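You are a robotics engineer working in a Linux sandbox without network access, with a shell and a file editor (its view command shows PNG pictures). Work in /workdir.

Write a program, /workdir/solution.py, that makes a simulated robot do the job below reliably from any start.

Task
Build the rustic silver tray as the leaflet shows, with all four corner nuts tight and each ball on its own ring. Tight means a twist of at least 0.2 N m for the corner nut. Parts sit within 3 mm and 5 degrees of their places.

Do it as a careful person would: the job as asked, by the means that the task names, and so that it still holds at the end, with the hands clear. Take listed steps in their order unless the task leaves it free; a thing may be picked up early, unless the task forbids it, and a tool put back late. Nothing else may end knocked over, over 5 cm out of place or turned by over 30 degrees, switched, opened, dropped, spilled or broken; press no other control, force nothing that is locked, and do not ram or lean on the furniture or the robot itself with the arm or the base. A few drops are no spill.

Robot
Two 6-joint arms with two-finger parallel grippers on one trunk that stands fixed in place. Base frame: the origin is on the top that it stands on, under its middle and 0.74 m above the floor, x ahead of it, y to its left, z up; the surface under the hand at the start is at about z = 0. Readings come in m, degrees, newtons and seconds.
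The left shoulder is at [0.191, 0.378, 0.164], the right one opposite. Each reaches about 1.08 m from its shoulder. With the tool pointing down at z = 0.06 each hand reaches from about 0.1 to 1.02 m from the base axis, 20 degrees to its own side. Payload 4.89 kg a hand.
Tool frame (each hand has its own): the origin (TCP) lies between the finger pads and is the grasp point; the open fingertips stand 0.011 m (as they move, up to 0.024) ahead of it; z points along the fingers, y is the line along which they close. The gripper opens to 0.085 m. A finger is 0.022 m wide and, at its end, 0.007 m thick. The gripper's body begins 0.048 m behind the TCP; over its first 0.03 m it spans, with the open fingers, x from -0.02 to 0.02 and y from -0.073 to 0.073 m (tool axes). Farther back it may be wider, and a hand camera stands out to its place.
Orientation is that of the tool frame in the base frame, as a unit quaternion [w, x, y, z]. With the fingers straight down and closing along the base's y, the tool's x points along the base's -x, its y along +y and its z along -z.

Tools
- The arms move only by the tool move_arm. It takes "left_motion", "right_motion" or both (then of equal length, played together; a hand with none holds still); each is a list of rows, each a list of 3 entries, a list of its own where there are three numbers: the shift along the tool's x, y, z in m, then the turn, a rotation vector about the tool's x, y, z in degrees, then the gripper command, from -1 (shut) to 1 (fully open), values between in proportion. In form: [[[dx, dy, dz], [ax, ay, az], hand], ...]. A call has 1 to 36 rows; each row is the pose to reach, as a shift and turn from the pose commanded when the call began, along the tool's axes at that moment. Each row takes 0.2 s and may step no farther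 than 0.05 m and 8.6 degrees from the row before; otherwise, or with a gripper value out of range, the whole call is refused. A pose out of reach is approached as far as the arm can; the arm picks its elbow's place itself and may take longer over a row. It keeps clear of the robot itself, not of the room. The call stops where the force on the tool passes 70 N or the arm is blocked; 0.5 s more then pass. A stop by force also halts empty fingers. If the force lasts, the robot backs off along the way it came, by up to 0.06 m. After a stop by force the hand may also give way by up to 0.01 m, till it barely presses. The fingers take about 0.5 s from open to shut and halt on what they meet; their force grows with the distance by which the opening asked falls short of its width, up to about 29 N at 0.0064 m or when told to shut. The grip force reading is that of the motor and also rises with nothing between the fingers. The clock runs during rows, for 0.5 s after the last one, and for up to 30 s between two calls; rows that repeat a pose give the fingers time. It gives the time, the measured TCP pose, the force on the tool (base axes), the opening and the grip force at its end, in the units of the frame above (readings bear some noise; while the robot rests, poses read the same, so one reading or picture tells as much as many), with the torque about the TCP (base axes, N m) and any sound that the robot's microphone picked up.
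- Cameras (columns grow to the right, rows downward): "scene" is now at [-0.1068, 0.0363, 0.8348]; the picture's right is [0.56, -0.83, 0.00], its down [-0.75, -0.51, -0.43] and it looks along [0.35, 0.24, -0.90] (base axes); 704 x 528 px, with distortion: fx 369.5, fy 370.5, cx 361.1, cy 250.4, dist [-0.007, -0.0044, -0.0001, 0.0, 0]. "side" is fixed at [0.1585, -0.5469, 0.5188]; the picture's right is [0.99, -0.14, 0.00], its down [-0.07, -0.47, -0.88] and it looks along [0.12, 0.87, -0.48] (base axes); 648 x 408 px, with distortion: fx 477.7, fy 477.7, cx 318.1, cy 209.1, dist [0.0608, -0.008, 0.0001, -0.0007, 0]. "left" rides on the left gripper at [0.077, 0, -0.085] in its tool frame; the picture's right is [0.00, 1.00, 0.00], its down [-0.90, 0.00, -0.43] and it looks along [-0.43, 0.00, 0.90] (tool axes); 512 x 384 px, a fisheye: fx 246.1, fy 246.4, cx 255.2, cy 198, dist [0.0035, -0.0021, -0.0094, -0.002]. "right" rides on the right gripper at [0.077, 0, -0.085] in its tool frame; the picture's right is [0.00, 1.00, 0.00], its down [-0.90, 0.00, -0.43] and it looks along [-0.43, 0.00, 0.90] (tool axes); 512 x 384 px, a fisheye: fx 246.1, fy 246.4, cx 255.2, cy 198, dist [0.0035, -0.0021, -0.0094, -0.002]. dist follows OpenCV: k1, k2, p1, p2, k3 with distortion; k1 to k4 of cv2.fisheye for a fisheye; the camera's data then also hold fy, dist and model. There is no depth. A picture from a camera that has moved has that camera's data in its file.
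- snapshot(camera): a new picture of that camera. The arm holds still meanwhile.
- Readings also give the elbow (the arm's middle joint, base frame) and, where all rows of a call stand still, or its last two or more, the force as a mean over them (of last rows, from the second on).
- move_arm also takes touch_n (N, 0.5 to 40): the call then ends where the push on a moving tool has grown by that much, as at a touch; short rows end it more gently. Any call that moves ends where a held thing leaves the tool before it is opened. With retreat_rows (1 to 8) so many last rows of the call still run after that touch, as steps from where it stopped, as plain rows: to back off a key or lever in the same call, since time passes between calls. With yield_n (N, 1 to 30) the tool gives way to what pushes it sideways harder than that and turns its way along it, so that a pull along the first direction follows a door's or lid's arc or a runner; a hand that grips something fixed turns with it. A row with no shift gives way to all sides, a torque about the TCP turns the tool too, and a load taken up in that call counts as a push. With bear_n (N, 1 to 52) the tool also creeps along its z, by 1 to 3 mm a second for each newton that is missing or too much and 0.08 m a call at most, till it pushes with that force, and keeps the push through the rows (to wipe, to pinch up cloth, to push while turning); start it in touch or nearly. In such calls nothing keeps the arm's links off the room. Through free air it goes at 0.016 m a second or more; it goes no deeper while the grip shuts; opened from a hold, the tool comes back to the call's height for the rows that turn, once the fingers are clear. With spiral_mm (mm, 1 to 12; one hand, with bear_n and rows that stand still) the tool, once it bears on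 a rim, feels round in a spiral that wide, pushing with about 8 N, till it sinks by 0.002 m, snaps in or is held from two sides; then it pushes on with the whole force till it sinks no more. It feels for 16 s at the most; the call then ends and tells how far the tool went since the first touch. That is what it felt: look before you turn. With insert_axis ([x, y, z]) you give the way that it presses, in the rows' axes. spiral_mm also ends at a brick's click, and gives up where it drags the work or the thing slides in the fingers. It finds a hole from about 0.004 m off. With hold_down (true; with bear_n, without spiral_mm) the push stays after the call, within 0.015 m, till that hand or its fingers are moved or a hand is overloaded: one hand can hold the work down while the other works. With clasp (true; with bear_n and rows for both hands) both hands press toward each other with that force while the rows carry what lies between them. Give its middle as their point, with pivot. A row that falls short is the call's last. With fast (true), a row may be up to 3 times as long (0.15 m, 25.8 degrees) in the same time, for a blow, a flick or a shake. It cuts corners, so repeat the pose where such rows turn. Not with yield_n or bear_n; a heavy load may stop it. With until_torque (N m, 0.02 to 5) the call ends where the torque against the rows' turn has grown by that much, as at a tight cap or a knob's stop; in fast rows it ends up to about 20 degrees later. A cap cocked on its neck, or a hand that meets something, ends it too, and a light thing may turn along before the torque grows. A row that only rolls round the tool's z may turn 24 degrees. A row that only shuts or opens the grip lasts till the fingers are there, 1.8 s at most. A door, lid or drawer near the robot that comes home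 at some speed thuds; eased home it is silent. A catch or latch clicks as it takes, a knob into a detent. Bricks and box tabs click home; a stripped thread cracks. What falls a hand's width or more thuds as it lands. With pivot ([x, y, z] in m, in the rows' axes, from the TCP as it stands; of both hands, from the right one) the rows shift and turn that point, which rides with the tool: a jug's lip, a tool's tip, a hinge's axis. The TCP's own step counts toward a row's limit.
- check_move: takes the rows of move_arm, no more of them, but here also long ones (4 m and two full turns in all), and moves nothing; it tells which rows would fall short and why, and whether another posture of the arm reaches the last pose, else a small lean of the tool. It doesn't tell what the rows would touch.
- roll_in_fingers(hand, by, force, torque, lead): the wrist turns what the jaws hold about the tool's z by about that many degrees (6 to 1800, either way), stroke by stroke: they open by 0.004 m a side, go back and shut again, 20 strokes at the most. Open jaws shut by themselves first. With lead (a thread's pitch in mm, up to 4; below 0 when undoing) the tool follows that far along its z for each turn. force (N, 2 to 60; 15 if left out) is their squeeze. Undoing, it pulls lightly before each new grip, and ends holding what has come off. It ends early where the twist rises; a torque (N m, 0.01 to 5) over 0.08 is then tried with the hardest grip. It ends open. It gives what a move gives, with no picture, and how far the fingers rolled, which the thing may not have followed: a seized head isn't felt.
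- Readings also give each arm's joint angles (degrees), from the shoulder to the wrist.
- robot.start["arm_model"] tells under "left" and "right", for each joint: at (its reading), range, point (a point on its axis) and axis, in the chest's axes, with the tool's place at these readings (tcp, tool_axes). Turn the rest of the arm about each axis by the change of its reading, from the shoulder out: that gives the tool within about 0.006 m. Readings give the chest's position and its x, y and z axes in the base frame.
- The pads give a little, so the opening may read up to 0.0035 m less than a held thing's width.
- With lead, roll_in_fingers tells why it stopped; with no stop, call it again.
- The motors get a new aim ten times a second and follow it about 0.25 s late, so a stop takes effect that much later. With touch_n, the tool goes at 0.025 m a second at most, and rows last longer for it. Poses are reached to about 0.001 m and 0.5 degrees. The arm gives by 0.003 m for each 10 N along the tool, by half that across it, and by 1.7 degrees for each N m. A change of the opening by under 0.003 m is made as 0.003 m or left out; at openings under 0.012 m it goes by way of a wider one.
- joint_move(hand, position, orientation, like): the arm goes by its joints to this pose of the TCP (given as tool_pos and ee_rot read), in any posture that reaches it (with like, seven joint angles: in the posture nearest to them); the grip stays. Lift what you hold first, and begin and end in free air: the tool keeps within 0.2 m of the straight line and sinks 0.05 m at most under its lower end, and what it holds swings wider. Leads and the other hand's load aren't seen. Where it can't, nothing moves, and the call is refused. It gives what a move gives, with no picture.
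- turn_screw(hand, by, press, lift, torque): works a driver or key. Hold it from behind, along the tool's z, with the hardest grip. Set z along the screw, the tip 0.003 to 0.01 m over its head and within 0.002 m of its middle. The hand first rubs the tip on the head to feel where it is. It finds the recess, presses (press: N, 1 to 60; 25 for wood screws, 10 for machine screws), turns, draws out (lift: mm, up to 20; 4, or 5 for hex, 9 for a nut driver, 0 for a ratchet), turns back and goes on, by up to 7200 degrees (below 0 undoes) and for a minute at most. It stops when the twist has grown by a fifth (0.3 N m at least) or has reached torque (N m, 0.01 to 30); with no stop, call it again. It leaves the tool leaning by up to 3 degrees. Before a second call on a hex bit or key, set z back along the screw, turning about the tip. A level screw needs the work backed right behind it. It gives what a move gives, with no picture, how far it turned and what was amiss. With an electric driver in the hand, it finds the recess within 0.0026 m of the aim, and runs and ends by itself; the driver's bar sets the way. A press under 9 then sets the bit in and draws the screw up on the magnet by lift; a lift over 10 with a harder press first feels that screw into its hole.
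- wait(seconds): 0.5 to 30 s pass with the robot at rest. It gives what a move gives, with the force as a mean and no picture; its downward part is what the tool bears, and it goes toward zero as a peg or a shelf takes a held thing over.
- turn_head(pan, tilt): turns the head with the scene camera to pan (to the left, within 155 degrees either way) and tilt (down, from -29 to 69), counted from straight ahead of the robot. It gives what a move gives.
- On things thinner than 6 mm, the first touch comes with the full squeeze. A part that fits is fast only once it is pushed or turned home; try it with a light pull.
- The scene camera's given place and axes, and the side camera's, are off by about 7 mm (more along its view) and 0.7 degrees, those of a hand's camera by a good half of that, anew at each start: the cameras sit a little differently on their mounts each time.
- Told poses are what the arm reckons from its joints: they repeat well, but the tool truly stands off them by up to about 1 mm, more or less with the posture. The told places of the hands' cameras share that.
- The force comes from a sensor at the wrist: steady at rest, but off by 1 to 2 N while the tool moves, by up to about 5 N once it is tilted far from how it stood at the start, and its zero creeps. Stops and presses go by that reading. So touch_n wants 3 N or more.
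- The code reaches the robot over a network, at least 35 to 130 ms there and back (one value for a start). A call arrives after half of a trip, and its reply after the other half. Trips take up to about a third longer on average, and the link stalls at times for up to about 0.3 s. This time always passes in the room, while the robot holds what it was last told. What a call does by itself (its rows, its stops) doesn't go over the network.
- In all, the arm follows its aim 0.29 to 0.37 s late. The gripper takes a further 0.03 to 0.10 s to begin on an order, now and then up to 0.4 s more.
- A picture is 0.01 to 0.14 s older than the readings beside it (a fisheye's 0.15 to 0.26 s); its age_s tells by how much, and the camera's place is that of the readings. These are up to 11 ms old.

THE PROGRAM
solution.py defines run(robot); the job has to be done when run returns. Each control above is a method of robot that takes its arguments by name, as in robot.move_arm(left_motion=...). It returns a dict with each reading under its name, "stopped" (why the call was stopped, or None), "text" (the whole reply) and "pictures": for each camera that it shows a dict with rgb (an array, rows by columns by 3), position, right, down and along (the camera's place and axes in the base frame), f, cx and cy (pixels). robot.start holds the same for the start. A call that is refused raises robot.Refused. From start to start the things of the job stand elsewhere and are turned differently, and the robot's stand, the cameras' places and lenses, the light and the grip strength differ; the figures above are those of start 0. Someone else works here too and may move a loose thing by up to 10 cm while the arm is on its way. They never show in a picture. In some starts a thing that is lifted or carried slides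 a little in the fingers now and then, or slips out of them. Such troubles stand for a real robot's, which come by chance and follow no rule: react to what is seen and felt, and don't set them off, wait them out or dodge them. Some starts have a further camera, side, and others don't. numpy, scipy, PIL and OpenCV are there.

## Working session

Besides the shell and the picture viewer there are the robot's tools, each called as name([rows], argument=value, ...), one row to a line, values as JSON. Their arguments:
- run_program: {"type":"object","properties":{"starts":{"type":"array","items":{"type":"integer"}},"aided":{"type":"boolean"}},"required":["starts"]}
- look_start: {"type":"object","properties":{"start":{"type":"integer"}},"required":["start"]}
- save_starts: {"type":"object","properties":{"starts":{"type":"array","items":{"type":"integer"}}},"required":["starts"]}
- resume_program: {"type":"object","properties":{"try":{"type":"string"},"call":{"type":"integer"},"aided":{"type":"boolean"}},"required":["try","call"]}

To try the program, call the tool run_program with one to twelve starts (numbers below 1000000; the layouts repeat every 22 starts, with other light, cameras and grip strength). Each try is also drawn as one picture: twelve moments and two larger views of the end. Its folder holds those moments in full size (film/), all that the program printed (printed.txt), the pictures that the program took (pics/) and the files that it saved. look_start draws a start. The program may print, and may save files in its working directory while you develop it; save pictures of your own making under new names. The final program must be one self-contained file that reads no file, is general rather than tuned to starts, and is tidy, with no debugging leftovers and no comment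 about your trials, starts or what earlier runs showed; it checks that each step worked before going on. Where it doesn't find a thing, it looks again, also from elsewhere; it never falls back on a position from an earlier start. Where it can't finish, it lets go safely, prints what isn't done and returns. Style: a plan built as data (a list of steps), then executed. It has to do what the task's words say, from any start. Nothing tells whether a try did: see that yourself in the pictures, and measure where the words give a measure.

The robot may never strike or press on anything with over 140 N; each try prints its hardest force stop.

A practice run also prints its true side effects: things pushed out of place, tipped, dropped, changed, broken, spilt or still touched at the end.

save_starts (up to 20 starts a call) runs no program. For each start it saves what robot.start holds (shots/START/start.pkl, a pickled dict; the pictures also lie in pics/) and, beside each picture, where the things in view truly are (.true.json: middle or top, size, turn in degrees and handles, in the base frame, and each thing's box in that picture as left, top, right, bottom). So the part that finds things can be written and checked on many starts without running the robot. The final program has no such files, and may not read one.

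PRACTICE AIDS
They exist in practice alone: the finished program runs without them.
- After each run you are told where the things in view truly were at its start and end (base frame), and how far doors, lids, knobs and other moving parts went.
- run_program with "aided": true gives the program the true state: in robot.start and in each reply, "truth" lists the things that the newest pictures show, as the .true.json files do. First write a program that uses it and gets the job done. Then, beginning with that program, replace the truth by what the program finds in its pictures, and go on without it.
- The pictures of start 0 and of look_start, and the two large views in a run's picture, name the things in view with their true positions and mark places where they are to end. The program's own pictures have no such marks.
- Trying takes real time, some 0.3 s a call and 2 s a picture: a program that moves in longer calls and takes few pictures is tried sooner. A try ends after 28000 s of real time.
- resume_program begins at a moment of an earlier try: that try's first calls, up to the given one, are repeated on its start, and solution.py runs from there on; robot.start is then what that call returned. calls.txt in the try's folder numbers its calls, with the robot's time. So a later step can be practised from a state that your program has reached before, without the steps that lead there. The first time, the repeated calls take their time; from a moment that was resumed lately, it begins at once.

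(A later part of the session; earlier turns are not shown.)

```bash
cd /workdir && head -c 29000 src/6_skills.py
```

```text
# ---------------------------------------------------------------- handling the parts

LINE_UP_HEIGHT = POST_TOP + 0.006
TOLERANCE = {'slat': 0.0007, 'nut': 0.0005, 'ring': 0.0006, 'ball': 0.002}
THREAD_PITCH, STROKE_GAP = 0.00125, 0.034
SNUG_TORQUE, TIGHT_TORQUE, AIMED_TORQUE = 0.14, 0.2, 0.26
NUT_GRIP = next(grips(NUT))[1]


class Builder(Bench):
    """The skills that the plan's steps call on."""

    def __init__(self, robot):
        super().__init__(robot)
        self.vacated = []
        self.route = None

    def post_strain(self, floors):
        """The cost of working on the four posts of a floor at each of these poses."""
        posts = (floors @ np.array([(*post, 0, 1) for post in POSTS]).T)[..., :2, :]
        out = np.array([np.linalg.norm(posts - arm.base[:, None], axis=-2) for arm in self.arms])
        costs = np.interp(out, [0.229, 0.233, 0.28, 0.5, 0.55, 0.888, 0.892], [10, 1.5, 0, 0, 4, 5, 12]).min(axis=0)
        return (costs + np.interp(out.min(axis=0), [SHOULDER_SWEEP, SHOULDER_SWEEP + 0.01], [100, 0])).sum(axis=-1)

    def floor_path(self):
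        """The poses by which the floor slides and turns over bare bench to where its posts are easiest to reach."""
        steps = np.arange(-16, 17)
        slides = np.array([[shift(x, y) for y in 0.01 * steps] for x in 0.01 * steps])
        poses = slides[:, :, None] @ np.array([self.tray.pose @ turn(z=yaw) for yaw in 6.5 * steps])
        room = self.margin(FLOOR, poses)
        toll = 4 * np.maximum(0.02 - room, 0) + 2 * (room < 0.003)
        lengths = 0.03 * np.linalg.norm(np.indices((3, 3, 3)) - 1, axis=0)
        effort = np.full(room.shape, 1e6)
        effort[16, 16, 16] = 0
        for _ in range(80):
            effort = np.minimum(effort, ndimage.grey_erosion(effort, structure=-lengths, mode='nearest') + toll)
        cost = effort + self.post_strain(poses) + 60 * np.maximum(0.026 - room, 0) + 10 * (room < 0.01) + 0.8 * (effort > 0)
        cells = [np.array(np.unravel_index(cost.argmin(), cost.shape))]
        effort = np.pad(effort, 1, constant_values=1e6)
        while (cells[-1] != 16).any():
            x, y, yaw = cells[-1]
            around = effort[x:x + 3, y:y + 3, yaw:yaw + 3] + np.where(lengths > 0, lengths, 1e6)
            cells.append(cells[-1] + np.unravel_index(around.argmin(), around.shape) - 1)
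        return [poses[tuple(cell)] for cell in reversed(cells)]

    def slide_floor(self, path):
        """Takes the floor by a middle peg along the path, as far as one grip allows."""
        obstacles, gap, options = self.obstacles(), PEG.width + 0.012, []
        for arm, peg, spin in itertools.product(self.arms, BARE_PEGS[1:3], spins(PEG)):
            grip = peg.pose @ spin @ shift(z=finger_reach(gap)) @ DOWN
            way = list(itertools.takewhile(lambda tool: arm.leeway(tool) > 0.002, (floor @ grip for floor in path)))
            if len(way) > 1:
                cost = strain(arm, way[0], gap, obstacles) + self.blindness(way[0]) + apart(way[-1], shift(*arm.base))
                options.append((cost - len(way), arm, grip, len(way)))
        if not options:
            raise Trouble('no peg of the floor is within reach')
        _, arm, grip, count = min(options, key=lambda option: option[0])
        self.use(arm).opening = gap
        arm.travel(arm.raised(path[0] @ grip, HOVER_HEIGHT))
        if self.track([arm.look()]) and np.linalg.norm(self.tray.pose[:2] - path[0][:2], axis=0).max() < 0.02:
            arm.settle(shift(z=0.012) @ self.tray.pose @ grip, 0.001)
            arm.lower(shift(z=-0.004) @ self.tray.pose @ grip)
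            arm.set_opening(0.0)
            if abs(arm.gap - PEG.width) < 0.004:
                grip = inverse(self.tray.pose) @ shift(z=0.0005) @ arm.tool
                way = [floor @ grip for floor in path[1:count]]
                arm.play([pose for ends in zip([arm.tool, *way], way) for pose in line(*ends, 0.008)], touch_n=15)
                self.tray = replace(self.tray, pose=level(arm.tool @ inverse(grip)))
            arm.set_opening(gap)
            arm.go(arm.raised(arm.tool, HOVER_HEIGHT))
        self.find_tray(arm)

    def position_floor(self):
        """Moves the floor to where every post is within reach and clear of the arms' shoulders."""
        for _ in range(4):
            path = self.floor_path()
            if len(path) == 1:
                break
            self.slide_floor(path)
        if self.post_strain(self.tray.pose) >= 100:
            raise Trouble('the floor still lies too near an arm')

    def blindness(self, tool):
        """The cost of the tray's marks that the camera would not see from above this tool pose."""
        x, y, _ = apply(inverse(tool) @ self.tray.pose, [mark.pose[:3, 3] for mark in self.tray.marks]).T
        return 0.25 * np.sum((x < -0.06) | (x > 0.135) | (abs(y) > 0.2))

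    def route_to_tray(self, thing, place):
        at_goal = self.obstacles(thing)

        def drawback(arm, _, tool):
            if thing.kind is not NUT:
                return self.blindness(tool)
            first, last = stroke_range(arm, tool, at_goal) if tilt_of(tool) < 1 else (0, 0)
            return self.blindness(tool) + (200 / (last - first) + 0.005 * abs(first + last) if last - first > 40 else np.inf)

        goals = landings(thing.kind, self.tray.pose @ place)
        return best_route(self.arms, thing, goals, self.obstacles(thing, signs=True), at_goal, drawback)

    def free_spots(self, kind, near):
        """Poses for a part to be set down, where others lay or on bare bench; first those with room and near a pose."""
        grid = [shift(x, y) @ turn(z=yaw) for y in np.arange(-0.7, 0.701, 0.04) for x in (0.26, 0.32, 0.38)
                for yaw in ((0,) if is_round(kind) else (0, 90))]
        bare = [spot for spot in grid if self.margin(kind, spot) > 0.025]
        vacated = [level(thing.pose, thing.pose[2, 3]) for thing in self.vacated if thing.kind.length >= kind.length]
        obstacles, tray, spots = self.obstacles(signs=True), self.solids([]), []
        for spot in vacated + bare:
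            points = apply(spot, spine(kind))
            room = min(obstacles.distance(points), tray.distance(points) - 0.03) - kind.width / 2
            if room > 0.015:
                spots.append((apart(spot, near) + 5 * max(0.0, (0.06 if is_round(kind) else 0.02) - room), spot))
        return [spot for _, spot in sorted(spots, key=lambda entry: entry[0])]

    def route_to_bench(self, thing, place):
        """The way for a thing to a spot from which, upright, it can best go on to its place; or None."""
        kind, obstacles, routes = part_of(thing.kind), self.obstacles(thing, signs=True), []
        for spot in self.free_spots(kind, thing.pose)[:40]:
            onward = cost_of(self.route_to_tray(Thing(kind, spot), place))
            route = onward < np.inf and best_route(self.arms, thing, landings(thing.kind, spot), obstacles, obstacles,
                                                   lambda _, goal, tool: awkwardness(thing.kind, goal, tool))
            if route:
                routes.append(replace(route, cost=route.cost + onward + len(routes)))
                if len(routes) > 5:
                    break
        return min(routes, key=cost_of, default=None)

    def choose(self, kind, place):
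        """The route for the next part of a kind, and whether it leads straight to the place.

        A part that has fallen on the tray or on other parts goes first.
        """
        if not self.known(kind):
            self.search(kind, self.vacated[-1].pose if self.vacated else self.tray.pose)
        if not self.known(kind):
            raise Trouble(f'no loose {kind.name} is in sight')
        things = sorted(self.known(kind), key=lambda thing: -thing.score)[:self.wanted(kind)]
        things = [thing for thing in things if self.on_tray(thing) or thing.pose[2, 3] > 0.016] or things
        routes = [self.route_to_tray(thing, place) for thing in things if thing.kind is kind]
        if any(routes):
            return min(filter(None, routes), key=lambda route: route.cost - 2 * route.thing.score), True
        route = next(filter(None, (self.route_to_bench(thing, place) for thing in things)), None)
        if route is None:
            self.make_room(things)
            raise Trouble(f'no arm can take the {kind.name} as it lies')
        return route, False

    def make_room(self, things):
        """Presses the fingertips on one of these things and draws it away from its neighbours.

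        They are all forgotten, so that they are looked for afresh.
        """
        options = []
        for thing in (thing for thing in things if thing.kind.shape != 'ball'):
            obstacles, gap = self.obstacles(thing, signs=True), 2.6 * BAR_RADIUS * (thing.kind is HANDLE)
            moves = [shift(*turn(z=angle)[:2, 0] * way) for angle in range(0, 360, 30) for way in (0.008, 0.016, 0.024)]
            rooms = [min(obstacles.distance(apply(move @ thing.pose, spine(thing.kind))), thing.kind.width / 2 + 0.02)
                     - 0.1 * np.linalg.norm(move[:2, 3]) for move in moves]
            move = moves[np.argmax(rooms)]
            for arm, spin, lean in itertools.product(self.arms, spins(thing.kind), (0, 20, -20)):
                tips = thing.pose @ spin @ shift(z=thing.kind.height + 0.011 * abs(np.sin(np.radians(lean))))
                tool = tips @ turn(y=180 + lean) @ shift(z=-finger_reach(gap))
                cost = sum(strain(arm, pose, gap, obstacles) for pose in (tool, move @ tool)) + 0.1 * abs(lean)
                options.append((cost - 500 * max(rooms), arm, tool, gap, move, thing))
        cost, arm, tool, gap, move, thing = min(options, key=lambda option: option[0], default=[np.inf] * 6)
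        self.loose = [other for other in self.loose if other not in things]
        self.refuted += things
        if cost < np.inf:
            self.use(arm).opening = gap
            arm.travel(shift(z=0.015) @ tool)
            if arm.lower(off_the_bench(shift(z=-0.016) @ tool, gap, MAT_TOP), 3):
                arm.bear_down([arm.tool] * 2 + line(arm.tool, move @ arm.tool, 0.004))
            self.look_round(arm, part_of(thing.kind), thing.pose[:2, 3])

    def examine(self, route):
        """Looks at a route's thing from aside and from above. Returns whether it lies as the route expects."""
        arm, expected, tool = self.use(route.arm), route.thing, route.taking()
        arm.opening = min(opening_to_take(expected.kind) + 0.02, FULL_GAP)
        height = max(HOVER_HEIGHT, tool[2, 3] + 0.1)
        above = arm.raised(tool, height)
        asides = [arm.raised(above @ shift(x, y), height) for x in (-0.05, 0.0) for y in (0.06, -0.06)]
        aside = max(asides, key=lambda pose: min(arm.leeway(pose), 0.005))
        arm.travel(aside)
        views = [arm.look()]
        arm.go(above)
        views.append(arm.look())
        thing = self.verified(expected, views, 0.12)
        if thing is None:
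            self.refute(arm, expected)
            return False
        self.loose[self.loose.index(expected)] = thing
        route.thing = thing
        change = untwist(inverse(expected.pose) @ thing.pose)
        return (thing.kind is expected.kind and np.linalg.norm(change[:3]) < 0.006
                and np.linalg.norm(change[3:]) < (5 if thing.kind.length > 0.1 else 15))

    def grasp(self, route):
        """Takes a route's thing and lifts it."""
        arm, thing, tool = route.arm, route.thing, route.taking()
        arm.opening = opening_to_take(thing.kind)
        arm.settle(shift(z=thing.kind.height + 0.008) @ tool, 0.0007)
        unloaded = arm.weight
        touched = arm.lower(tool)
        if arm.tool[2, 3] < tool[2, 3] + 0.005:
            if touched:
                arm.go(shift(z=0.001) @ arm.tool)
            arm.set_opening(0.0)
        gripped, short = abs(arm.gap - thing.kind.width) < 0.004, tool[2, 3] - arm.tool[2, 3]
        if gripped and self.on_tray(thing) and thing.kind.shape != 'ball':
            arm.go(shift(z=0.008) @ arm.tool)
            gripped = arm.weight < unloaded + 2.0
            if not gripped:
                arm.lower(tool)
        if not gripped:
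            arm.mishaps.append(tool)
            self.free_hand(arm)
            self.refute(arm, thing)
            raise Trouble(f'the fingers missed the {thing.kind.name}')
        self.loose.remove(thing)
        if not self.on_tray(thing) and thing.pose[2, 3] < 0.013 and tilt_of(thing.pose) < 3:
            self.vacated.append(thing)
        arm.held = Thing(thing.kind, inverse(route.grip) @ shift(z=short))
        arm.go(arm.raised(arm.tool, max(0.085, arm.tool[2, 3] + 0.04) + 0.05 * self.on_tray(thing)))
        self.inspect(arm)

    def inspect(self, arm):
        """Checks that the part is still held, and measures how it lies in the fingers. Returns the view past it."""
        kind = arm.held.kind
        if arm.gap < kind.width - 0.004:
            raise Trouble(f'the {kind.name} slipped out of the fingers')
        view = arm.look()
        thing = arm.load()
        if kind.upright is None:
            if not thing.score:
                if kind.shape == 'slat' and refit(thing, [view], [0.004, 0.001, 0, 0, 0, 0]).score < 0.5:
                    thing = moved_lengthwise(thing, [view], 0.1)
                thing = fit(thing, [view], [0.003, 0.001, 0, 0, 0, 0 if is_round(kind) else 0.2])
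            slid = fit(thing, [view], [0.004, 0, 0.004 * is_round(kind), 0, 0, 0], (10, 6, 4, 2, 2))
            if np.linalg.norm(slid.pose[:3, 3] - thing.pose[:3, 3]) > 0.0015 and slid.score > match(thing, [view]) + 0.08:
                thing = slid
        askew = apart(thing.pose, arm.load().pose) > 0.015
        arm.held = thing.moved(inverse(view.tool))
        if askew:
            raise Trouble(f'the {kind.name} lies far off its place in the fingers')
        return view.without([thing])

    def carry(self, arm, goal):
        """Takes the held part to a pose of the tool, no higher than the things on the way require."""
        obstacles, load = self.obstacles(), apply(arm.held.pose, spine(arm.held.kind))
        points = np.vstack([load, hand_points(arm.held.kind.width)])

        def clear(tool):
            return (obstacles.distance(apply(tool, points)) > 0.02 and obstacles.distance(apply(tool, load)) > 0.035
                    and (arm.held.kind.length < 0.1 or arm.room(tool, apply(tool, load)) > 0))

        heights = (height for height in (0.13, 0.16, 0.2) if all(map(clear, arm.swing(goal, height)[::3])))
        arm.travel(goal, next(heights, 0.3))

    def line_up(self, arm, place):
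        """Brings the held part over its place, just above the height of the posts, as the camera sees both."""
        kind = arm.held.kind

        def goal(height=LINE_UP_HEIGHT):
            return shift(z=height - place[2, 3]) @ self.tray.pose @ place @ inverse(arm.held.pose)

        overhead = 0.125 if any(thing.kind is HANDLE for thing in self.mounted) else 0.1
        self.carry(arm, arm.raised(goal(), goal(overhead)[2, 3]))
        views = [self.inspect(arm)]
        if not self.track(views):
            views = [self.find_tray(arm)]
        if apart(arm.tool, goal()) > 0.005 or arm.tool[2, 3] > goal(overhead)[2, 3] + 0.02:
            self.carry(arm, arm.raised(goal(), goal(overhead)[2, 3]))
        for _ in range(4):
            if arm.leeway(goal()) < -0.005:
                raise Trouble(f'the place of the {kind.name} is out of reach')
            arm.settle(goal(), TOLERANCE[kind.shape], apply(arm.held.pose, anchors(kind)))
            self.track(views + [self.inspect(arm)])
            if misfit(arm.load(), self.tray.pose @ place) < 1.2 * TOLERANCE[kind.shape]:
                break

    def let_go(self, arm):
        """Opens the fingers and rises. Returns the part as it was left."""
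        thing = arm.load()
        arm.set_opening(opening_to_leave(thing.kind))
        arm.held = None
        if thing.kind.upright:
            arm.go(arm.tool @ shift(z=-0.04))
        arm.go(arm.raised(arm.tool, HOVER_HEIGHT + 0.02))
        return thing

    def set_down(self, arm, goal):
        """Leaves the held part on the bench, in this pose."""
        kind = arm.held.kind
        tool = off_the_bench(goal @ inverse(arm.held.pose), opening_to_leave(kind), 0.0)
        self.carry(arm, shift(z=0.03) @ tool)
        arm.lower(shift(z=-0.006) @ tool)
        thing = self.let_go(arm)
        if kind.upright:
            self.look_round(arm, kind.upright, goal[:2, 3])
        else:
            self.loose.append(replace(thing, score=0.9))

    def put_aside(self, arm):
        """Sets the held part down at the handiest free spot."""
        kind, grip, obstacles = arm.held.kind, inverse(arm.held.pose), self.obstacles(signs=True)
        goals = [goal for spot in self.free_spots(part_of(kind), arm.tool)[:30] for goal in landings(kind, spot)]
        if not goals:
            raise Trouble(f'there is no room to set the {kind.name} down')
        self.set_down(arm, min(goals, key=lambda goal: strain(arm, goal @ grip, opening_to_leave(kind), obstacles)
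                               + awkwardness(kind, goal, goal @ grip) + apart(goal, arm.tool)
                               + 0.002 * abs(wrap(yaw_of(goal @ grip) - yaw_of(arm.tool)))))

    def bring(self, kind, place):
        """Gets a part of the kind lined up over the place. Returns the arm that holds it, and the place as turned for it."""
        for _ in range(8):
            route, direct = self.choose(kind, place)
            turned = inverse(self.tray.pose) @ route.goal
            if self.examine(route):
                self.grasp(route)
                if direct:
                    self.route = replace(route, goal=turned)
                    self.line_up(route.arm, turned)
                    return route.arm, turned
                self.set_down(route.arm, route.goal)
        raise Trouble(f'the {kind.name} is never where it was last seen')

    def above(self, arm, place):
        """How far the held part is above its place."""
        return arm.load().pose[2, 3] - place[2, 3]

    def press_home(self, arm, place, within):
        """Lowers the held part, feeling for the way where it is held up. Returns whether it came this near its place."""
        for _ in range(3):
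            arm.lower(shift(z=-self.above(arm, place) - 0.003) @ arm.tool)
            if self.above(arm, place) < within:
                return True
            arm.feel_round()
        return self.above(arm, place) < within

    def sighted(self, arm, kind, place, least=0.5):
        """Looks at a place from two sides. If a part sits there, notes it as built in. Returns whether it does."""
        views = self.look_twice(arm, (self.tray.pose @ place)[:2, 3], height=0.2)
        if not self.track([view.without([Thing(kind, self.tray.pose @ place)]) for view in views]):
            self.spot_tray(arm)
        expected = self.tray.pose @ place
        spread = [0.003, 0.003, 0.003, 0, 0, 0] if is_round(kind) else [0.002, 0.002, 0.003, 0, 2, 1]
        thing = refit(Thing(kind, expected), views, spread)
        heights = apply(thing.pose, anchors(kind))[:, 2] - expected[2, 3]
        seen = thing.score > (0.28 if kind is HANDLE else least) and any(view.has_colours(thing) for view in views)
        if not seen or misfit(thing, expected) > (0.0035 if kind is RING else 0.006) or abs(heights).max() > 0.004:
            return False
        self.mount(Thing(kind, shift(*thing.pose[:2, 3], expected[2, 3]) if is_round(kind) else expected))
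        return True

    def confirm(self, arm, kind, place):
        """Checks by sight that the part just let go sits at its place, and notes it as built in."""
        view = arm.look()
        if is_round(kind) and self.track([view.without([Thing(kind, self.tray.pose @ place)])]):
            thing = fit(Thing(kind, self.tray.pose @ place), [view], [0.003, 0.003, 0, 0, 0, 0])
            if sure(thing) and view.has_colours(thing) and misfit(thing, self.tray.pose @ place) < 0.003:
                return self.mount(thing)
        if not self.sighted(arm, kind, place, 0.35):
            raise Trouble(f'the {kind.name} does not sit at its place')

    def arrived(self, kind, place):
        """Whether a part sits at its place although the last attempt to bring it there ended in trouble."""
        return self.route is not None and self.sighted(self.route.arm, kind, place)

    def slip_on(self, arm, place):
        """Works the held slat over its posts' tips and shoulders. Returns whether it got down to its place."""
        arm.lower(shift(z=POST_SHOULDER + 0.003 - arm.load().pose[2, 3]) @ arm.tool)
        for _ in range(3):
            arm.feel_round()
            if arm.gap < LONG_SLAT.width - 0.004:
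                raise Trouble(f'the {arm.held.kind.name} slipped out of the fingers')
            if arm.load().pose[2, 3] < POST_SHOULDER - 0.002:
                arm.lower(shift(z=-self.above(arm, place) - 0.003) @ arm.tool, 6)
            if self.above(arm, place) < 0.006:
                return True
        return False

    def nest(self, arm, place):
        """Lowers the held ring round its peg, or the held ball on its ring. Returns whether it rests at its place."""
        kind = arm.held.kind
        ready = shift(z=0.012 - self.above(arm, place)) @ arm.tool
        arm.go(ready)
        arm.settle(ready, TOLERANCE[kind.shape], apply(arm.held.pose, anchors(kind)))
        if kind is RING:
            return self.press_home(arm, place, 0.002)
        return arm.lower(shift(z=-0.022) @ ready) and self.above(arm, place) < 0.007

    def fit_in(self, kind, place):
        """Slips a slat or a handle over two posts, or sets a ring or a ball at its peg."""
        if self.arrived(kind, place):
            return
        arm, place = self.bring(kind, place)
        lower = self.slip_on if kind.shape == 'slat' else self.nest
        if not lower(arm, place):
            arm.go(arm.raised(arm.tool, 0.125))
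            self.line_up(arm, place)
            if not lower(arm, place):
                raise Trouble(f'the {kind.name} does not go down to its place')
        self.let_go(arm)
        self.confirm(arm, kind, place)

    def check(self, kind, place):
        """Looks at a ball once more, and puts it back if it has left its ring."""
        arm = max(self.arms, key=lambda arm: arm.tool[0, 3])
        self.set_mounted([thing for thing in self.mounted if thing.kind is not kind])
        if not self.sighted(arm, kind, place):
            self.fit_in(kind, place)

    def regain_nut(self):
        """Feels for a nut on the post of the last attempt. Returns whether the fingers now hold one there."""
        arm, tool = self.use(self.route.arm), self.tray.pose @ self.route.goal @ NUT_GRIP
        arm.opening = opening_to_take(NUT)
        arm.travel(arm.raised(tool, HOVER_HEIGHT))
        self.track([arm.look()])
        tool = self.tray.pose @ self.route.goal @ NUT_GRIP
        arm.settle(shift(z=0.035) @ tool, 0.0007)
        if not arm.lower(tool):
            arm.set_opening(0.0)
            if abs(arm.gap - NUT.width) < 0.002:
                arm.held = Thing(NUT, inverse(NUT_GRIP))
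                return True
            arm.set_opening(opening_to_take(NUT))
        arm.go(arm.raised(arm.tool, HOVER_HEIGHT))
        return False

    def fasten(self, kind, place):
        """Sets a cap nut on a post and screws it tight."""
        if self.route is None or not self.regain_nut():
            if not self.press_home(*self.bring(kind, place), 0.0092):
                raise Trouble('the cap nut does not go onto the post')
        arm, place = self.route.arm, self.route.goal
        try:
            self.screw(arm, place)
        finally:
            self.let_go(arm)
        self.mount(Thing(kind, self.tray.pose @ place))

    def screw(self, arm, place):
        """Turns the held nut down its post, stroke by stroke, till the torque measured at rest shows it tight."""
        seated = self.tray.pose @ place @ NUT_GRIP
        first, last = stroke_range(arm, seated, self.obstacles())
        seated[:2, 3] = arm.load().pose[:2, 3]
        start = seated @ turn(z=first)
        arm.go(shift(z=arm.tool[2, 3] - start[2, 3]) @ start)

        def regrip():
            back = helix(arm.tool, wrap(yaw_of(arm.tool) - yaw_of(start) + 90) - 90, 23)
            arm.play([arm.tool, *back, start, start, start], [STROKE_GAP] * (len(back) + 3) + [0.0])
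            if arm.gap < NUT.width - 0.004:
                raise Trouble('the cap nut came off the post')

        turned = 0
        while not arm.play(helix(arm.tool, last - first, 23), until_torque=SNUG_TORQUE):
            turned += last - first
            if turned > 9 * 360:
                raise Trouble('the cap nut does not take the thread')
            regrip()
        self.tighten(arm, regrip, last - first)

    def tighten(self, arm, regrip, stroke):
        """Turns on in small steps. A weak grip slips before the aimed torque, and adds a brisk stroke instead."""
        torques = []
        for _ in range(4):
            arm.set_opening(STROKE_GAP)
            zero = arm.torque
            regrip()
            for pose in helix(arm.tool, min(50, stroke), 5):
                arm.play([pose])
                torques.append(arm.torque - zero)
                if torques[-1] > AIMED_TORQUE:
                    return
            regrip()
            arm.play(helix(arm.tool, stroke, 23), until_torque=1.5 * AIMED_TORQUE)
            if max(torques) > TIGHT_TORQUE:
                return
        raise Trouble('the cap nut does not get tight')

    def free_hand(self, arm):
        """Lifts a hand clear and sets down whatever it holds. Returns the part that it has lost, if any."""
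        lost = None
        if arm.held and arm.gap < arm.held.kind.width - 0.004:
            lost, arm.held = arm.load(), None
        elif arm.held is None and arm.tool[2, 3] < 0.13:
            arm.set_opening(min(FULL_GAP, max(arm.opening, arm.gap + 0.008)))
        arm.go(arm.raised(arm.tool, max(HOVER_HEIGHT, arm.tool[2, 3])))
        if arm.held:
            self.put_aside(arm)
        return lost

    def recover(self):
        """Frees both hands, and looks for what fell."""
        for arm in self.arms:
            arm.mishaps += [arm.aim] * (arm.aim is not None)
            lost = self.free_hand(arm)
            if lost:
                kind = part_of(lost.kind)
                self.look_round(arm, kind, lost.pose[:2, 3])
                self.search(kind, lost.pose)

    def withdraw(self):
        """Takes both hands, empty, away from the bench."""
        for arm in self.arms:
            self.free_hand(arm)
        for arm in self.arms:
            arm.park()


def cost_of(route):
    return route.cost if route else np.inf


def stroke_range(arm, tool, obstacles):
    """How far the open fingers can roll backward and forward from this pose on a post."""
    def free(angle):
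        rolled = tool @ turn(z=angle)
        return arm.leeway(rolled) > 0.001 and obstacles.distance(apply(rolled, hand_points(STROKE_GAP))) > 0.002

    return [max(itertools.takewhile(free, range(0, 91 * sense, 10 * sense)), key=abs, default=0) for sense in (-1, 1)]


def helix(tool, angle, pace):
    """The poses by which a hand rolls so far, following a nut along its thread."""
    angles = np.linspace(0, angle, int(abs(angle) / pace) + 2)[1:]
    return [tool @ shift(z=THREAD_PITCH * angle / 360) @ turn(z=angle) for angle in angles]
```

```bash
cd /workdir && tail -c +29001 src/6_skills.py; cat src/7_plan.py; cat devrun.py; cat ev15.py
```

```text
# ---------------------------------------------------------------- the plan

@dataclass
class Step:
    """One step of the job: a skill of the builder, with the kind of part and its place on the floor."""
    title: str
    skill: str
    arguments: tuple = ()


def make_plan():
    plan = [Step('find the parts', 'survey'), Step('lay the floor within reach', 'position_floor')]
    x, y = POSTS[0]
    for layer, kind in enumerate([LONG_SLAT, SHORT_SLAT, LONG_SLAT, HANDLE], 1):
        for count, side in enumerate((1, -1), 1):
            place = shift(0, side * y) if kind is LONG_SLAT else shift(side * x) @ turn(z=90)
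            plan.append(Step(f'layer {layer}: {kind.name} {count}', 'fit_in', (kind, shift(z=layer * FLOOR.height) @ place)))
    for count, post in enumerate(POSTS, 1):
        plan.append(Step(f'cap nut {count}', 'fasten', (NUT, shift(*post, 5 * FLOOR.height))))
    for count, peg in enumerate(PEGS, 1):
        plan.append(Step(f'ring {count}', 'fit_in', (RING, shift(*peg, FLOOR.height))))
    balls = []
    for kind, peg in zip([WHITE_BALL, LARGE_BALL, SMALL_BALL, GOLD_BALL], PEGS):
        radius = kind.width / 2
        sunk = radius - np.sqrt(radius ** 2 - RING_BORE ** 2)
        balls.append((kind, shift(*peg, FLOOR.height + RING.height - sunk)))
    plan += [Step(kind.name, 'fit_in', (kind, place)) for kind, place in balls]
    plan += [Step(f'check the {kind.name}', 'check', (kind, place)) for kind, place in balls]
    return plan + [Step('take the hands away', 'withdraw')]


ATTEMPTS = 12


def carry_out(builder, step):
    """Tries a step, and again after clearing up whatever went wrong. Returns whether it was done."""
    builder.route = None
    for arm in builder.arms:
        arm.mishaps.clear()
    for attempt in range(ATTEMPTS):
        try:
            if attempt:
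                builder.recover()
            getattr(builder, step.skill)(*step.arguments)
            print('done:', step.title)
            return True
        except Trouble as trouble:
            print(f'{step.title}: {trouble}')
    return False


def run(robot):
    builder, plan = Builder(robot), make_plan()
    for index, step in enumerate(plan):
        if not carry_out(builder, step):
            carry_out(builder, plan[-1])
            print('not done:', '; '.join(left.title for left in plan[index:-1] or [step]))
            return
    print('the tray is built')
"""dev wrapper: tracing, state snapshots for resume"""
import sys,pickle,glob,time,traceback,os
import prog as P
from prog import *
np.set_printoptions(precision=2,suppress=True,linewidth=200)
class Proxy:
    def __init__(s,r): s.r=r;s.n=0;s.start=r.start;s.Refused=r.Refused;s.truth=None
    def __getattr__(s,k):
        if k.startswith('__'): raise AttributeError(k)
        f=getattr(s.r,k)
        def g(*a,**kw):
            s.n+=1;r=f(*a,**kw)
            if k=='snapshot': s.truth=r.get('truth');s.truth=s.truth.get('things') if isinstance(s.truth,dict) else s.truth
            if k=='move_arm' and not {'until_torque','touch_n','bear_n'}&set(kw) and len(list(kw.values())[0])==1 and sys._getframe(2).f_code.co_name=='tighten': log('  twist',round(r[list(kw)[0][:-7]+'_moment'][2]-sys._getframe(2).f_locals['zero'],2))
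            if 'sound' in r['text'] or 'hear' in r['text']: log('  SOUND',[l for l in r['text'].split('\n') if 'sound' in l or 'hear' in l])
            if 'until_torque' in kw and r['stopped']: log('  torque stop',kw['until_torque'],r['stopped'][:60],r['left_moment'],r['right_moment'])
            elif r['stopped'] and 'as was asked' not in r['stopped']: log('  STOP',r['stopped'][:150])
            return r
        return g
    def __getstate__(s): return {'n':s.n}
LOG=[];RB=[type("N",(),{"n":0})];FITS=[];View.call=0
def log(*a): LOG.append(f'[{RB[0].n}] '+' '.join(map(str,a)))
def ps(p): return f"({p[0,3]*1e3:.1f},{p[1,3]*1e3:.1f},{p[2,3]*1e3:.1f} y{yaw_of(p):.2f} t{tilt_of(p):.1f})"
def tw(p): return untwist(p)*[1e3,1e3,1e3,1,1,1]
def truth(a):
    T=[t for t in (RB[0].truth or []) if 'centre' in t]
    c=apply(a.load().pose,[0,0,a.held.kind.height/2 if a.held.kind is not HANDLE else .022])
    t=min(T,key=lambda t:np.linalg.norm(t['centre']-c),default=None)
    if t is None or np.linalg.norm(t['centre']-c)>.03: return ''
    return 'TRUE-est %s tilt %s'%(np.round((t['centre']-c)@a.tool[:3,:3]*1e3,1),t.get('tilt'))
def wrapm(cls,name,fn):
    old=getattr(cls,name)
    def new(self,*a,**k):
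        r=old(self,*a,**k);fn(self,r,*a,**k);return r
    setattr(cls,name,new)
def looked(s,v): v.call=RB[0].n
wrapm(Arm,'look',looked)
_fit=P.fit
def fit2(thing,views,spread,*a,**k):
    r=_fit(thing,views,spread,*a,**k)
    who=[sys._getframe(i).f_code.co_name for i in range(1,7)]
    if not {'detect','detect_anywhere'}&set(who):
        for v in views: FITS.append((v.call,v.mount.copy(),v.tool,np.packbits(v.clear),r.kind.name,r.pose,r.score,[(m.kind.name,m.pose) for m in r.marks],next(w for w in who if w not in('refit','<genexpr>','<listcomp>','best_fit'))))
    return r
P.fit=fit2
wrapm(Bench,'survey',lambda s,r:log('survey back %.3f'%s.back,np.round(s.ends,2),ps(s.tray.pose),'\n'+'\n'.join(f'   {k.name}: '+' '.join(f'{ps(t.pose)}{t.score:.2f}' for t in s.loose if t.kind is k) for k in KIT)))
wrapm(Bench,'calibrate',lambda s,r,a:log('calib',a.hand,a.mount*[1e3,1e3,1e3,1,1,1],ps(s.tray.pose),'%.2f'%s.tray.score))
wrapm(Bench,'track',lambda s,r,v,*a:log('  track',r,len(v),ps(s.tray.pose),'%.2f'%s.tray.score))
wrapm(Bench,'note',lambda s,r,*a:s.free_map is not None and log('  note',' '.join(f'{t.kind.name}{ps(t.pose)}{t.score:.2f}' for t in r)))
def bestf(): return max(FITS[-4:],key=lambda f:f[6])
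wrapm(Builder,'sighted',lambda s,r,*a:log('  sighted',r,'z %.1f'%(bestf()[5][2,3]*1e3),'t%.1f'%tilt_of(bestf()[5]),'%.2f'%bestf()[6]))
wrapm(Bench,'find_tray',lambda s,r,a:log('  find_tray',ps(s.tray.pose),'%.2f'%s.tray.score))
wrapm(Builder,'nest',lambda s,r,a,p:log('  nest',r,'%.1f'%(s.above(a,p)*1e3)))
wrapm(Builder,'regain_nut',lambda s,r:log('  regain',r))
_tr=Arm.travel
def trv(s,g,h=.2):
    if s.held: log('  carry',h)
    _tr(s,g,h)
Arm.travel=trv
wrapm(Builder,'floor_path',lambda s,r:log('path',len(r),ps(r[0]),ps(r[-1]),'strain %.2f -> %.2f'%(s.post_strain(r[0]),s.post_strain(r[-1]))))
wrapm(Builder,'choose',lambda s,r,k,p:log('choose',k.name,r[0].arm.hand,'cost %.2f'%r[0].cost,ps(r[0].thing.pose),'tool',ps(r[0].taking()),'->' if r[1] else 'RELAY '+r[0].thing.kind.name,ps(r[0].goal@r[0].grip)))
wrapm(Builder,'examine',lambda s,r,ro:log('  examine',r,ps(ro.thing.pose),'%.2f'%ro.thing.score))
wrapm(Builder,'inspect',lambda s,r,a:log('  held',tw(a.held.pose@turn(x=180)),'%.2f'%a.held.score,'gap',a.gap,truth(a)))
wrapm(Builder,'press_home',lambda s,r,a,p,w:log('  pressed',r,'%.1f'%(s.above(a,p)*1e3),'misfit %.2f'%(1e3*_mis(a.load(),s.tray.pose@p))))
wrapm(Arm,'lower',lambda s,r,g,*a:r and log('  touch',ps(s.tool),'dz %.1f'%(1e3*(s.tool[2,3]-g[2,3]))))
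def hz(a): return 'held z %.1f'%(1e3*(a.tool@a.held.pose)[2,3]) if a.held else ''
def ft(a): return f"grip {a.readings[a.hand+'_gripper_force']} F{np.array(a.readings[a.hand+'_wrist_force'])} M{np.array(a.readings[a.hand+'_moment'])} gap {a.gap}"
wrapm(Arm,'feel_round',lambda s,r,*a:log('  bear',hz(s),ft(s)))
wrapm(Builder,'slip_on',lambda s,r,a,p:log('  slip_on',r,hz(a),ft(a)))
wrapm(Builder,'screw',lambda s,r,a,p:log('  screwed',hz(a),ft(a)))
_mis=P.misfit
def mis(t,p):
    r=_mis(t,p)
    if sys._getframe(1).f_code.co_name in('line_up','confirm','sighted'): log('  misfit %.2f'%(r*1e3),sys._getframe(1).f_code.co_name,'%.2f'%t.score,tw(inverse(p)@t.pose))
    return r
P.misfit=mis
KINDS={k.name+("%d"%k.tip if k.tip>90 else ""):k for k in [*vars(P).values(),*TOPPLED] if isinstance(k,Kind)}
KINDS.update({k.upright.name+" on its side":k for k in TOPPLED if k.tip==90})
P.Kind.__reduce__=lambda k:(kind_named,(k.name+("%d"%k.tip if k.tip>90 else ""),))
def kind_named(n): return KINDS[n]
def near(p,r=.2):
    return '; '.join('%s(%.0f,%.0f,%.0f y%s t%s)'%(t.get('name','')[:12],*np.array(t['centre'])*1e3,t.get('yaw'),t.get('tilt')) for t in (RB[0].truth or []) if 'centre' in t and np.linalg.norm(np.array(t['centre'][:2])-p)<r and (t.get('tilt') or 0)>3)
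wrapm(Bench,'look_round',lambda s,r,a,k,p:log('  looked round',k.name,np.round(p*1e3),'missing',s.missing(k),'TILTED',near(p,.3)))
wrapm(Bench,"search",lambda s,r,k,p:log('  searched',k.name,'missing',s.missing(k)))
wrapm(Builder,'make_room',lambda s,r,t:log('  made room',[x.kind.name+ps(x.pose) for x in t]))
def saboteur(robot,odds):
    import zlib
    rng=np.random.default_rng(zlib.crc32(robot.start['pictures']['left']['rgb'].tobytes())+odds.get('seed',0));st={'held':False,'n':-1}
    old=Arm.follow
    def follow(a,path):
        if a.held is None: st['held']=False;return old(a,path)
        if not st['held'] or sys._getframe(2).f_code.co_name=='grasp':
            st['held']=True;st['n']=rng.choice(3,p=odds.get('when',[.35,.55,.1])) if rng.random()<odds.get(a.held.kind.shape,0) else -1
        st['n']-=1
        if st['n']!=-1 or sys._getframe(2).f_code.co_name=='screw': return old(a,path)
        k=rng.integers(len(path));path=(path+[path[-1]]*2)[:k+3]
        a.play(path,[0.0]*(k+1)+[a.held.kind.width+.012]*2);a.set_opening(0.0);log('  SABOTAGE',a.held.kind.name,ps(a.load().pose))
        raise Trouble('slipped (sabotage)')
    Arm.follow=follow
def go(robot,resume=None,stop=None,hook=None,sabotage=None):
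    if sabotage: saboteur(robot,sabotage)
    rb=RB[0]=Proxy(robot);plan=make_plan();first=0
    said=[]
    def say(*a):
        log('##',*a)
        if ': ' in a[0]:
            'sabotage' in a[0] or print(rb.n,a[0][:70]);said.append(a[0])
            if said.count(a[0])>=4 and 'slipped' not in a[0]: raise SystemError('repeated trouble')
    P.print=say
    if resume:
        first=resume[1];b=pickle.load(open(glob.glob(f'/workdir/runs/{resume[0]}*/state{first}.pkl')[0],'rb'));rb.n=b.arms[0].robot.n
        for a in b.arms: a.robot=rb
        b.arms[0].readings.update({k:v for k,v in robot.start.items() if k in b.arms[0].readings})
    else: b=Builder(rb)
    t0=time.time()
    try:
        if hook: hook(b)
        for i,st in list(enumerate(plan))[first:stop]:
            log('== step',i,st.title,'clock',b.arms[0].readings['clock'],'real %.0f'%(time.time()-t0))
            if not carry_out(b,st): print('FAILED at',i,st.title);break
            b.arms[0].readings.pop('pictures',None)
            pickle.dump(b,open(f'state{i+1}.pkl','wb'))
    except SystemError as e: print(e)
    except Exception: print(traceback.format_exc()[-1500:])
    finally:
        print('real %.0f'%(time.time()-t0));open('log.txt','w').write('\n'.join(LOG));pickle.dump(FITS,open('fits.pkl','wb'))
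from ev7 import *
import prog as P
_o=P.outline;MODE=int(sys.argv[1])
def o2(kind,eye):
    if kind.upright and kind.length>.1 and MODE:
        g=_o(kind,eye);top=kind.height
        face=silhouette(box([-kind.length/2,-kind.width/2,top],[kind.length/2,kind.width/2,top]),eye,round(kind.length*500)) 
        if kind.upright is HANDLE: pass
        rim=silhouette(corners(kind),eye,round(kind.length*500));low=(rim[0][:,2]<1e-4)&(abs(rim[1][:,0])>.7)
        walled=walls_shown(face,eye)>.1;ends=abs(face[1][:,0])<.7
        sides=[edge(face,kind.colour,~walled&~ends),edge(face,'pale',walled&~ends)]+[edge(rim,'any',low)]*(MODE==2)
        return [join(sides),edge(face,'any',ends)]+g[2:]
    return _o(kind,eye)
P.outline=o2
L=[('32.44',(182,184,186,188),SHORT_SLAT,(.395,.491,.011)),('32.44',(157,159),SHORT_SLAT,(.395,.491,.011)),('32.33',(181,183,185,187),LONG_SLAT,(.457,-.127,.037)),('32.27',(358,360),HANDLE,(.373,-.401,.02)),('32.27',(387,389),HANDLE,(.321,.333,.011)),('30.1',(197,199),LONG_SLAT,(.311,.637,.019)),('30.9',(121,123),LONG_SLAT,(.379,.39,.028)),('30.9',(133,135),LONG_SLAT,(.379,.39,.028)),('30.4',(197,199),SHORT_SLAT,(.303,.681,.02))]
for tag,cs,k,p in L:
  try:
    b,V=case(tag,cs);V=V*2 if len(V)==2 else V;K=ways_to_lie(k)[1];t0=time.time()
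    F=detect_anywhere(V,K,np.array(p[:2])+.02,.16);print(MODE,tag,cs,np.array(p)*1e3,' '.join(ps(t.pose@shift(z=.011))+'%.2f'%t.score for t in F if b.could_be_loose(t)),'%.0fs'%(time.time()-t0),flush=True)
  except Exception as e: print(tag,repr(e))
```

```bash
cd /workdir && cat ev7.py ev14.py both.sh ed.py; cat sim1.py
```

```text
"""offline cases from runs: bench state + views"""
import pickle,re,glob,sys,time,functools
from off import *
import devrun
from devrun import ps
from vv import rundir
class FR: n=0;truth=None
devrun.RB[0]=FR;P.fit=devrun._fit
@functools.lru_cache(None)
def picmap(run):
    sn=[int(l.split()[0]) for l in open(run+'/calls.txt') if 'snapshot' in l];return dict(zip(sn[::-1],pics(run[5:])[::-1]))
def state(tag,call):
    run=rundir(tag);st=[int(b) for a,b in re.findall(r'\[(\d+)\] == step (\d+)',open(run+'/log.txt').read()) if int(a)<call][-1]
    b=pickle.load(open(f'{run}/state{st}.pkl','rb'));b.step=st
    return b
def case(tag,calls,gap=.085):
    b=state(tag,calls[0]);V=[]
    for c in calls:
        f=picmap(rundir(tag))[c];arm=b.arms[0 if 'left' in f else 1];V.append(mkview(f,gap,arm.mount.copy()))
    return b,V
def pairs(tag):
    """calls of look_twice pairs"""
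    pm=picmap(rundir(tag));cs=sorted(pm);out=[];import json
    z={c:json.load(open(pm[c][:-4]+'.json'))['position'][2] for c in cs};i=0
    while i<len(cs)-1:
        a,b=cs[i:i+2]
        if b-a==2 and .28<z[a]<.32 and abs(z[a]-z[b])<.002: out.append((a,b));i+=2
        else: i+=1
    return out
def top(v,mid,z,half=.04,px=160):
    g=np.linspace(half,-half,px);G=np.stack(np.broadcast_arrays(g[:,None]+mid[0],g+mid[1],z),-1)
    return cv2.remap(v.lens['rgb'][...,::-1].copy(),v.project(G).astype(np.float32),None,cv2.INTER_CUBIC)
if __name__=='__main__':
    for t in ['32.30','32.33','32.37','32.40','32.36','32.27']: print(t,[p for p in pairs(t) if p[0]>280])
    ims=[];lab=[]
    for t,cs,m,z in [('32.33',(500,502),(.360,-.178),.024),('32.37',(500,502),(.327,-.239),.024),('32.37',(544,546,548,677,679),(.327,-.239),.024),('32.40',(461,463,473,475),(.373,.42),.024),('32.33',(701,703),(.33,-.38),.012),('32.30',(399,401,496,498,507,509,515,517),(.51,-.29),.012),('32.40',(614,),(.544,-.041),.02),('32.40',(614,),(.5156,.103),.02),('32.40',(371,373),(.454,.096),.02)]:
        b,V=case(t,cs)
        for c,v in zip(cs,V): ims.append(top(v,m,z,px=240));lab.append(f'{t}:{c}')
    montage(ims,'v/m1.png',7,240,lab)
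from ev7 import *
import prog as P
def run(tag,calls,kind,point,drop=None):
    b,V=case(tag,calls);it=iter([V[:2],V[2:] or V[:2]]);b.look_twice=lambda *a,**k:next(it)
    if len(b.known(kind))>=b.wanted(kind): pass
    devrun.LOG.clear();t0=time.time();b.look_round(None,kind,np.array(point));print(tag,calls,'step',b.step,'%.0fs'%(time.time()-t0),[l for l in devrun.LOG if 'note' in l],flush=True);return b,V
if __name__=='__main__':
    half=int(sys.argv[1]);L=[]
    for tag in ['32.30','32.33','32.37','32.40','32.36','32.27','32.44','32.38']:
        pr=pairs(tag);n=0
        for c,k,x,y in re.findall(r'\[(\d+)\]   looked round ([a-z ]+) \[ *([-\d.]+) +([-\d.]+) *\]',open(rundir(tag)+'/log.txt').read()):
            ps_=[p for p in pr if int(c)-7<=p[1]<=int(c)]
            if ps_ and n<5: n+=1;L.append((tag,sum(ps_,()),devrun.KINDS[k.strip()],(float(x)/1e3,float(y)/1e3)))
    for a in L[half::2]: run(*a)
export OMP_NUM_THREADS=1 OPENBLAS_NUM_THREADS=1
f=$1; shift; python3 $f 0 "$@" > o1.txt 2>&1 & python3 $f 1 "$@" > o2.txt 2>&1; wait; cat o1.txt o2.txt
def sub(f,a,b):
    s=open('/workdir/src/'+f).read();assert s.count(a)==1,(f,a,s.count(a));open('/workdir/src/'+f,'w').write(s.replace(a,b))
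def between(f,a,b,new):
    """replace from the start of a up to (not including) b"""
    s=open('/workdir/src/'+f).read();assert s.count(a)==1,(f,a,s.count(a));i=s.index(a);j=s.index(b,i+1) if b else len(s);open('/workdir/src/'+f,'w').write(s[:i]+new+s[j:])
"""offline: survey cache + plan feasibility"""
import sys,pickle,os,time
from off import *
import devrun
from devrun import ps
class FR:
    start={**pickle.load(open('shots/16/start.pkl','rb')),'arm_model':{'left':{'point':[[.06,.42]]},'right':{'point':[[.06,-.42]]}}};n=0
devrun.RB[0]=FR
def bench(r):
    b=Builder(FR);fs=pics(r[5:]);views=[v for v in map(mkview,fs) if v.tool[2,3]>.27]
    c=r+'/cache.pkl'
    if not os.path.exists(c):
        fl=[f for v in views for f in detect(v,Thing(FLOOR,shift(*v.tool[:2,3]),marks=BARE_PEGS),.2)]
        b.tray=distinct(fl)[0];seen=[]
        for v in views: seen+=b.note(on_bench(v,KIT,v.tool[:2,3],.23),v)
        ends=[abs(t.pose[0,0])*.14+t.pose[0,3] for t in seen if t.kind is LONG_SLAT];b.back=np.median(ends)+.012
        seen=distinct(t for t in seen if t.pose[0,3]<b.back+.01)
        b.loose=[t for k,n in KIT.items() for t in [t for t in seen if t.kind is k][:n]]
        pickle.dump((b.tray,b.back,b.loose),open(c,'wb'))
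    b.tray,b.back,b.loose=pickle.load(open(c,'rb'));b.map_bench(views);b.overviews=views;return b
if __name__=='__main__':
  ims=[]
  for r in sorted(glob.glob('runs/008_*')):
    if len(sys.argv)>1 and r.split('start')[1] not in sys.argv[1:]: continue
    b=bench(r);t0=time.time();path=b.floor_path();t1=time.time()-t0
    print(r[9:],'back %.3f'%b.back,np.round(b.ends,2),len(b.loose),ps(path[0]),'->',ps(path[-1]),len(path),'strain %.1f'%b.post_strain(path[-1]),'room %.3f min %.3f'%(b.margin(FLOOR,path[-1]),b.margin(FLOOR,np.array(path[1:] or path)).min()),'%.1fs'%t1)
    b.tray=replace(b.tray,pose=path[-1]);out=[]
    for st in make_plan()[2:22]:
        k,pl=st.arguments;t0=time.time()
        if not any(t.kind is k for t in b.loose): out.append('none');continue
        try: ro,direct=b.choose(k,pl)
        except Trouble: out.append('FAIL');continue
        s=ro.arm.hand[0]+'%.1f'%ro.cost
        b.loose.remove(ro.thing);b.vacated.append(ro.thing)
        if not direct:
            ro=b.route_to_tray(Thing(k,ro.goal),pl);s+='>'+ro.arm.hand[0]+'%.1f'%ro.cost
        if k is NUT:
            f,l=stroke_range(ro.arm,ro.goal@ro.grip,b.obstacles());s+=f'({l-f},{time.time()-t0:.0f}s)'
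        out.append(s);b.mount(Thing(k,b.tray.pose@pl))
    print('   ',' '.join(out),flush=True)
```

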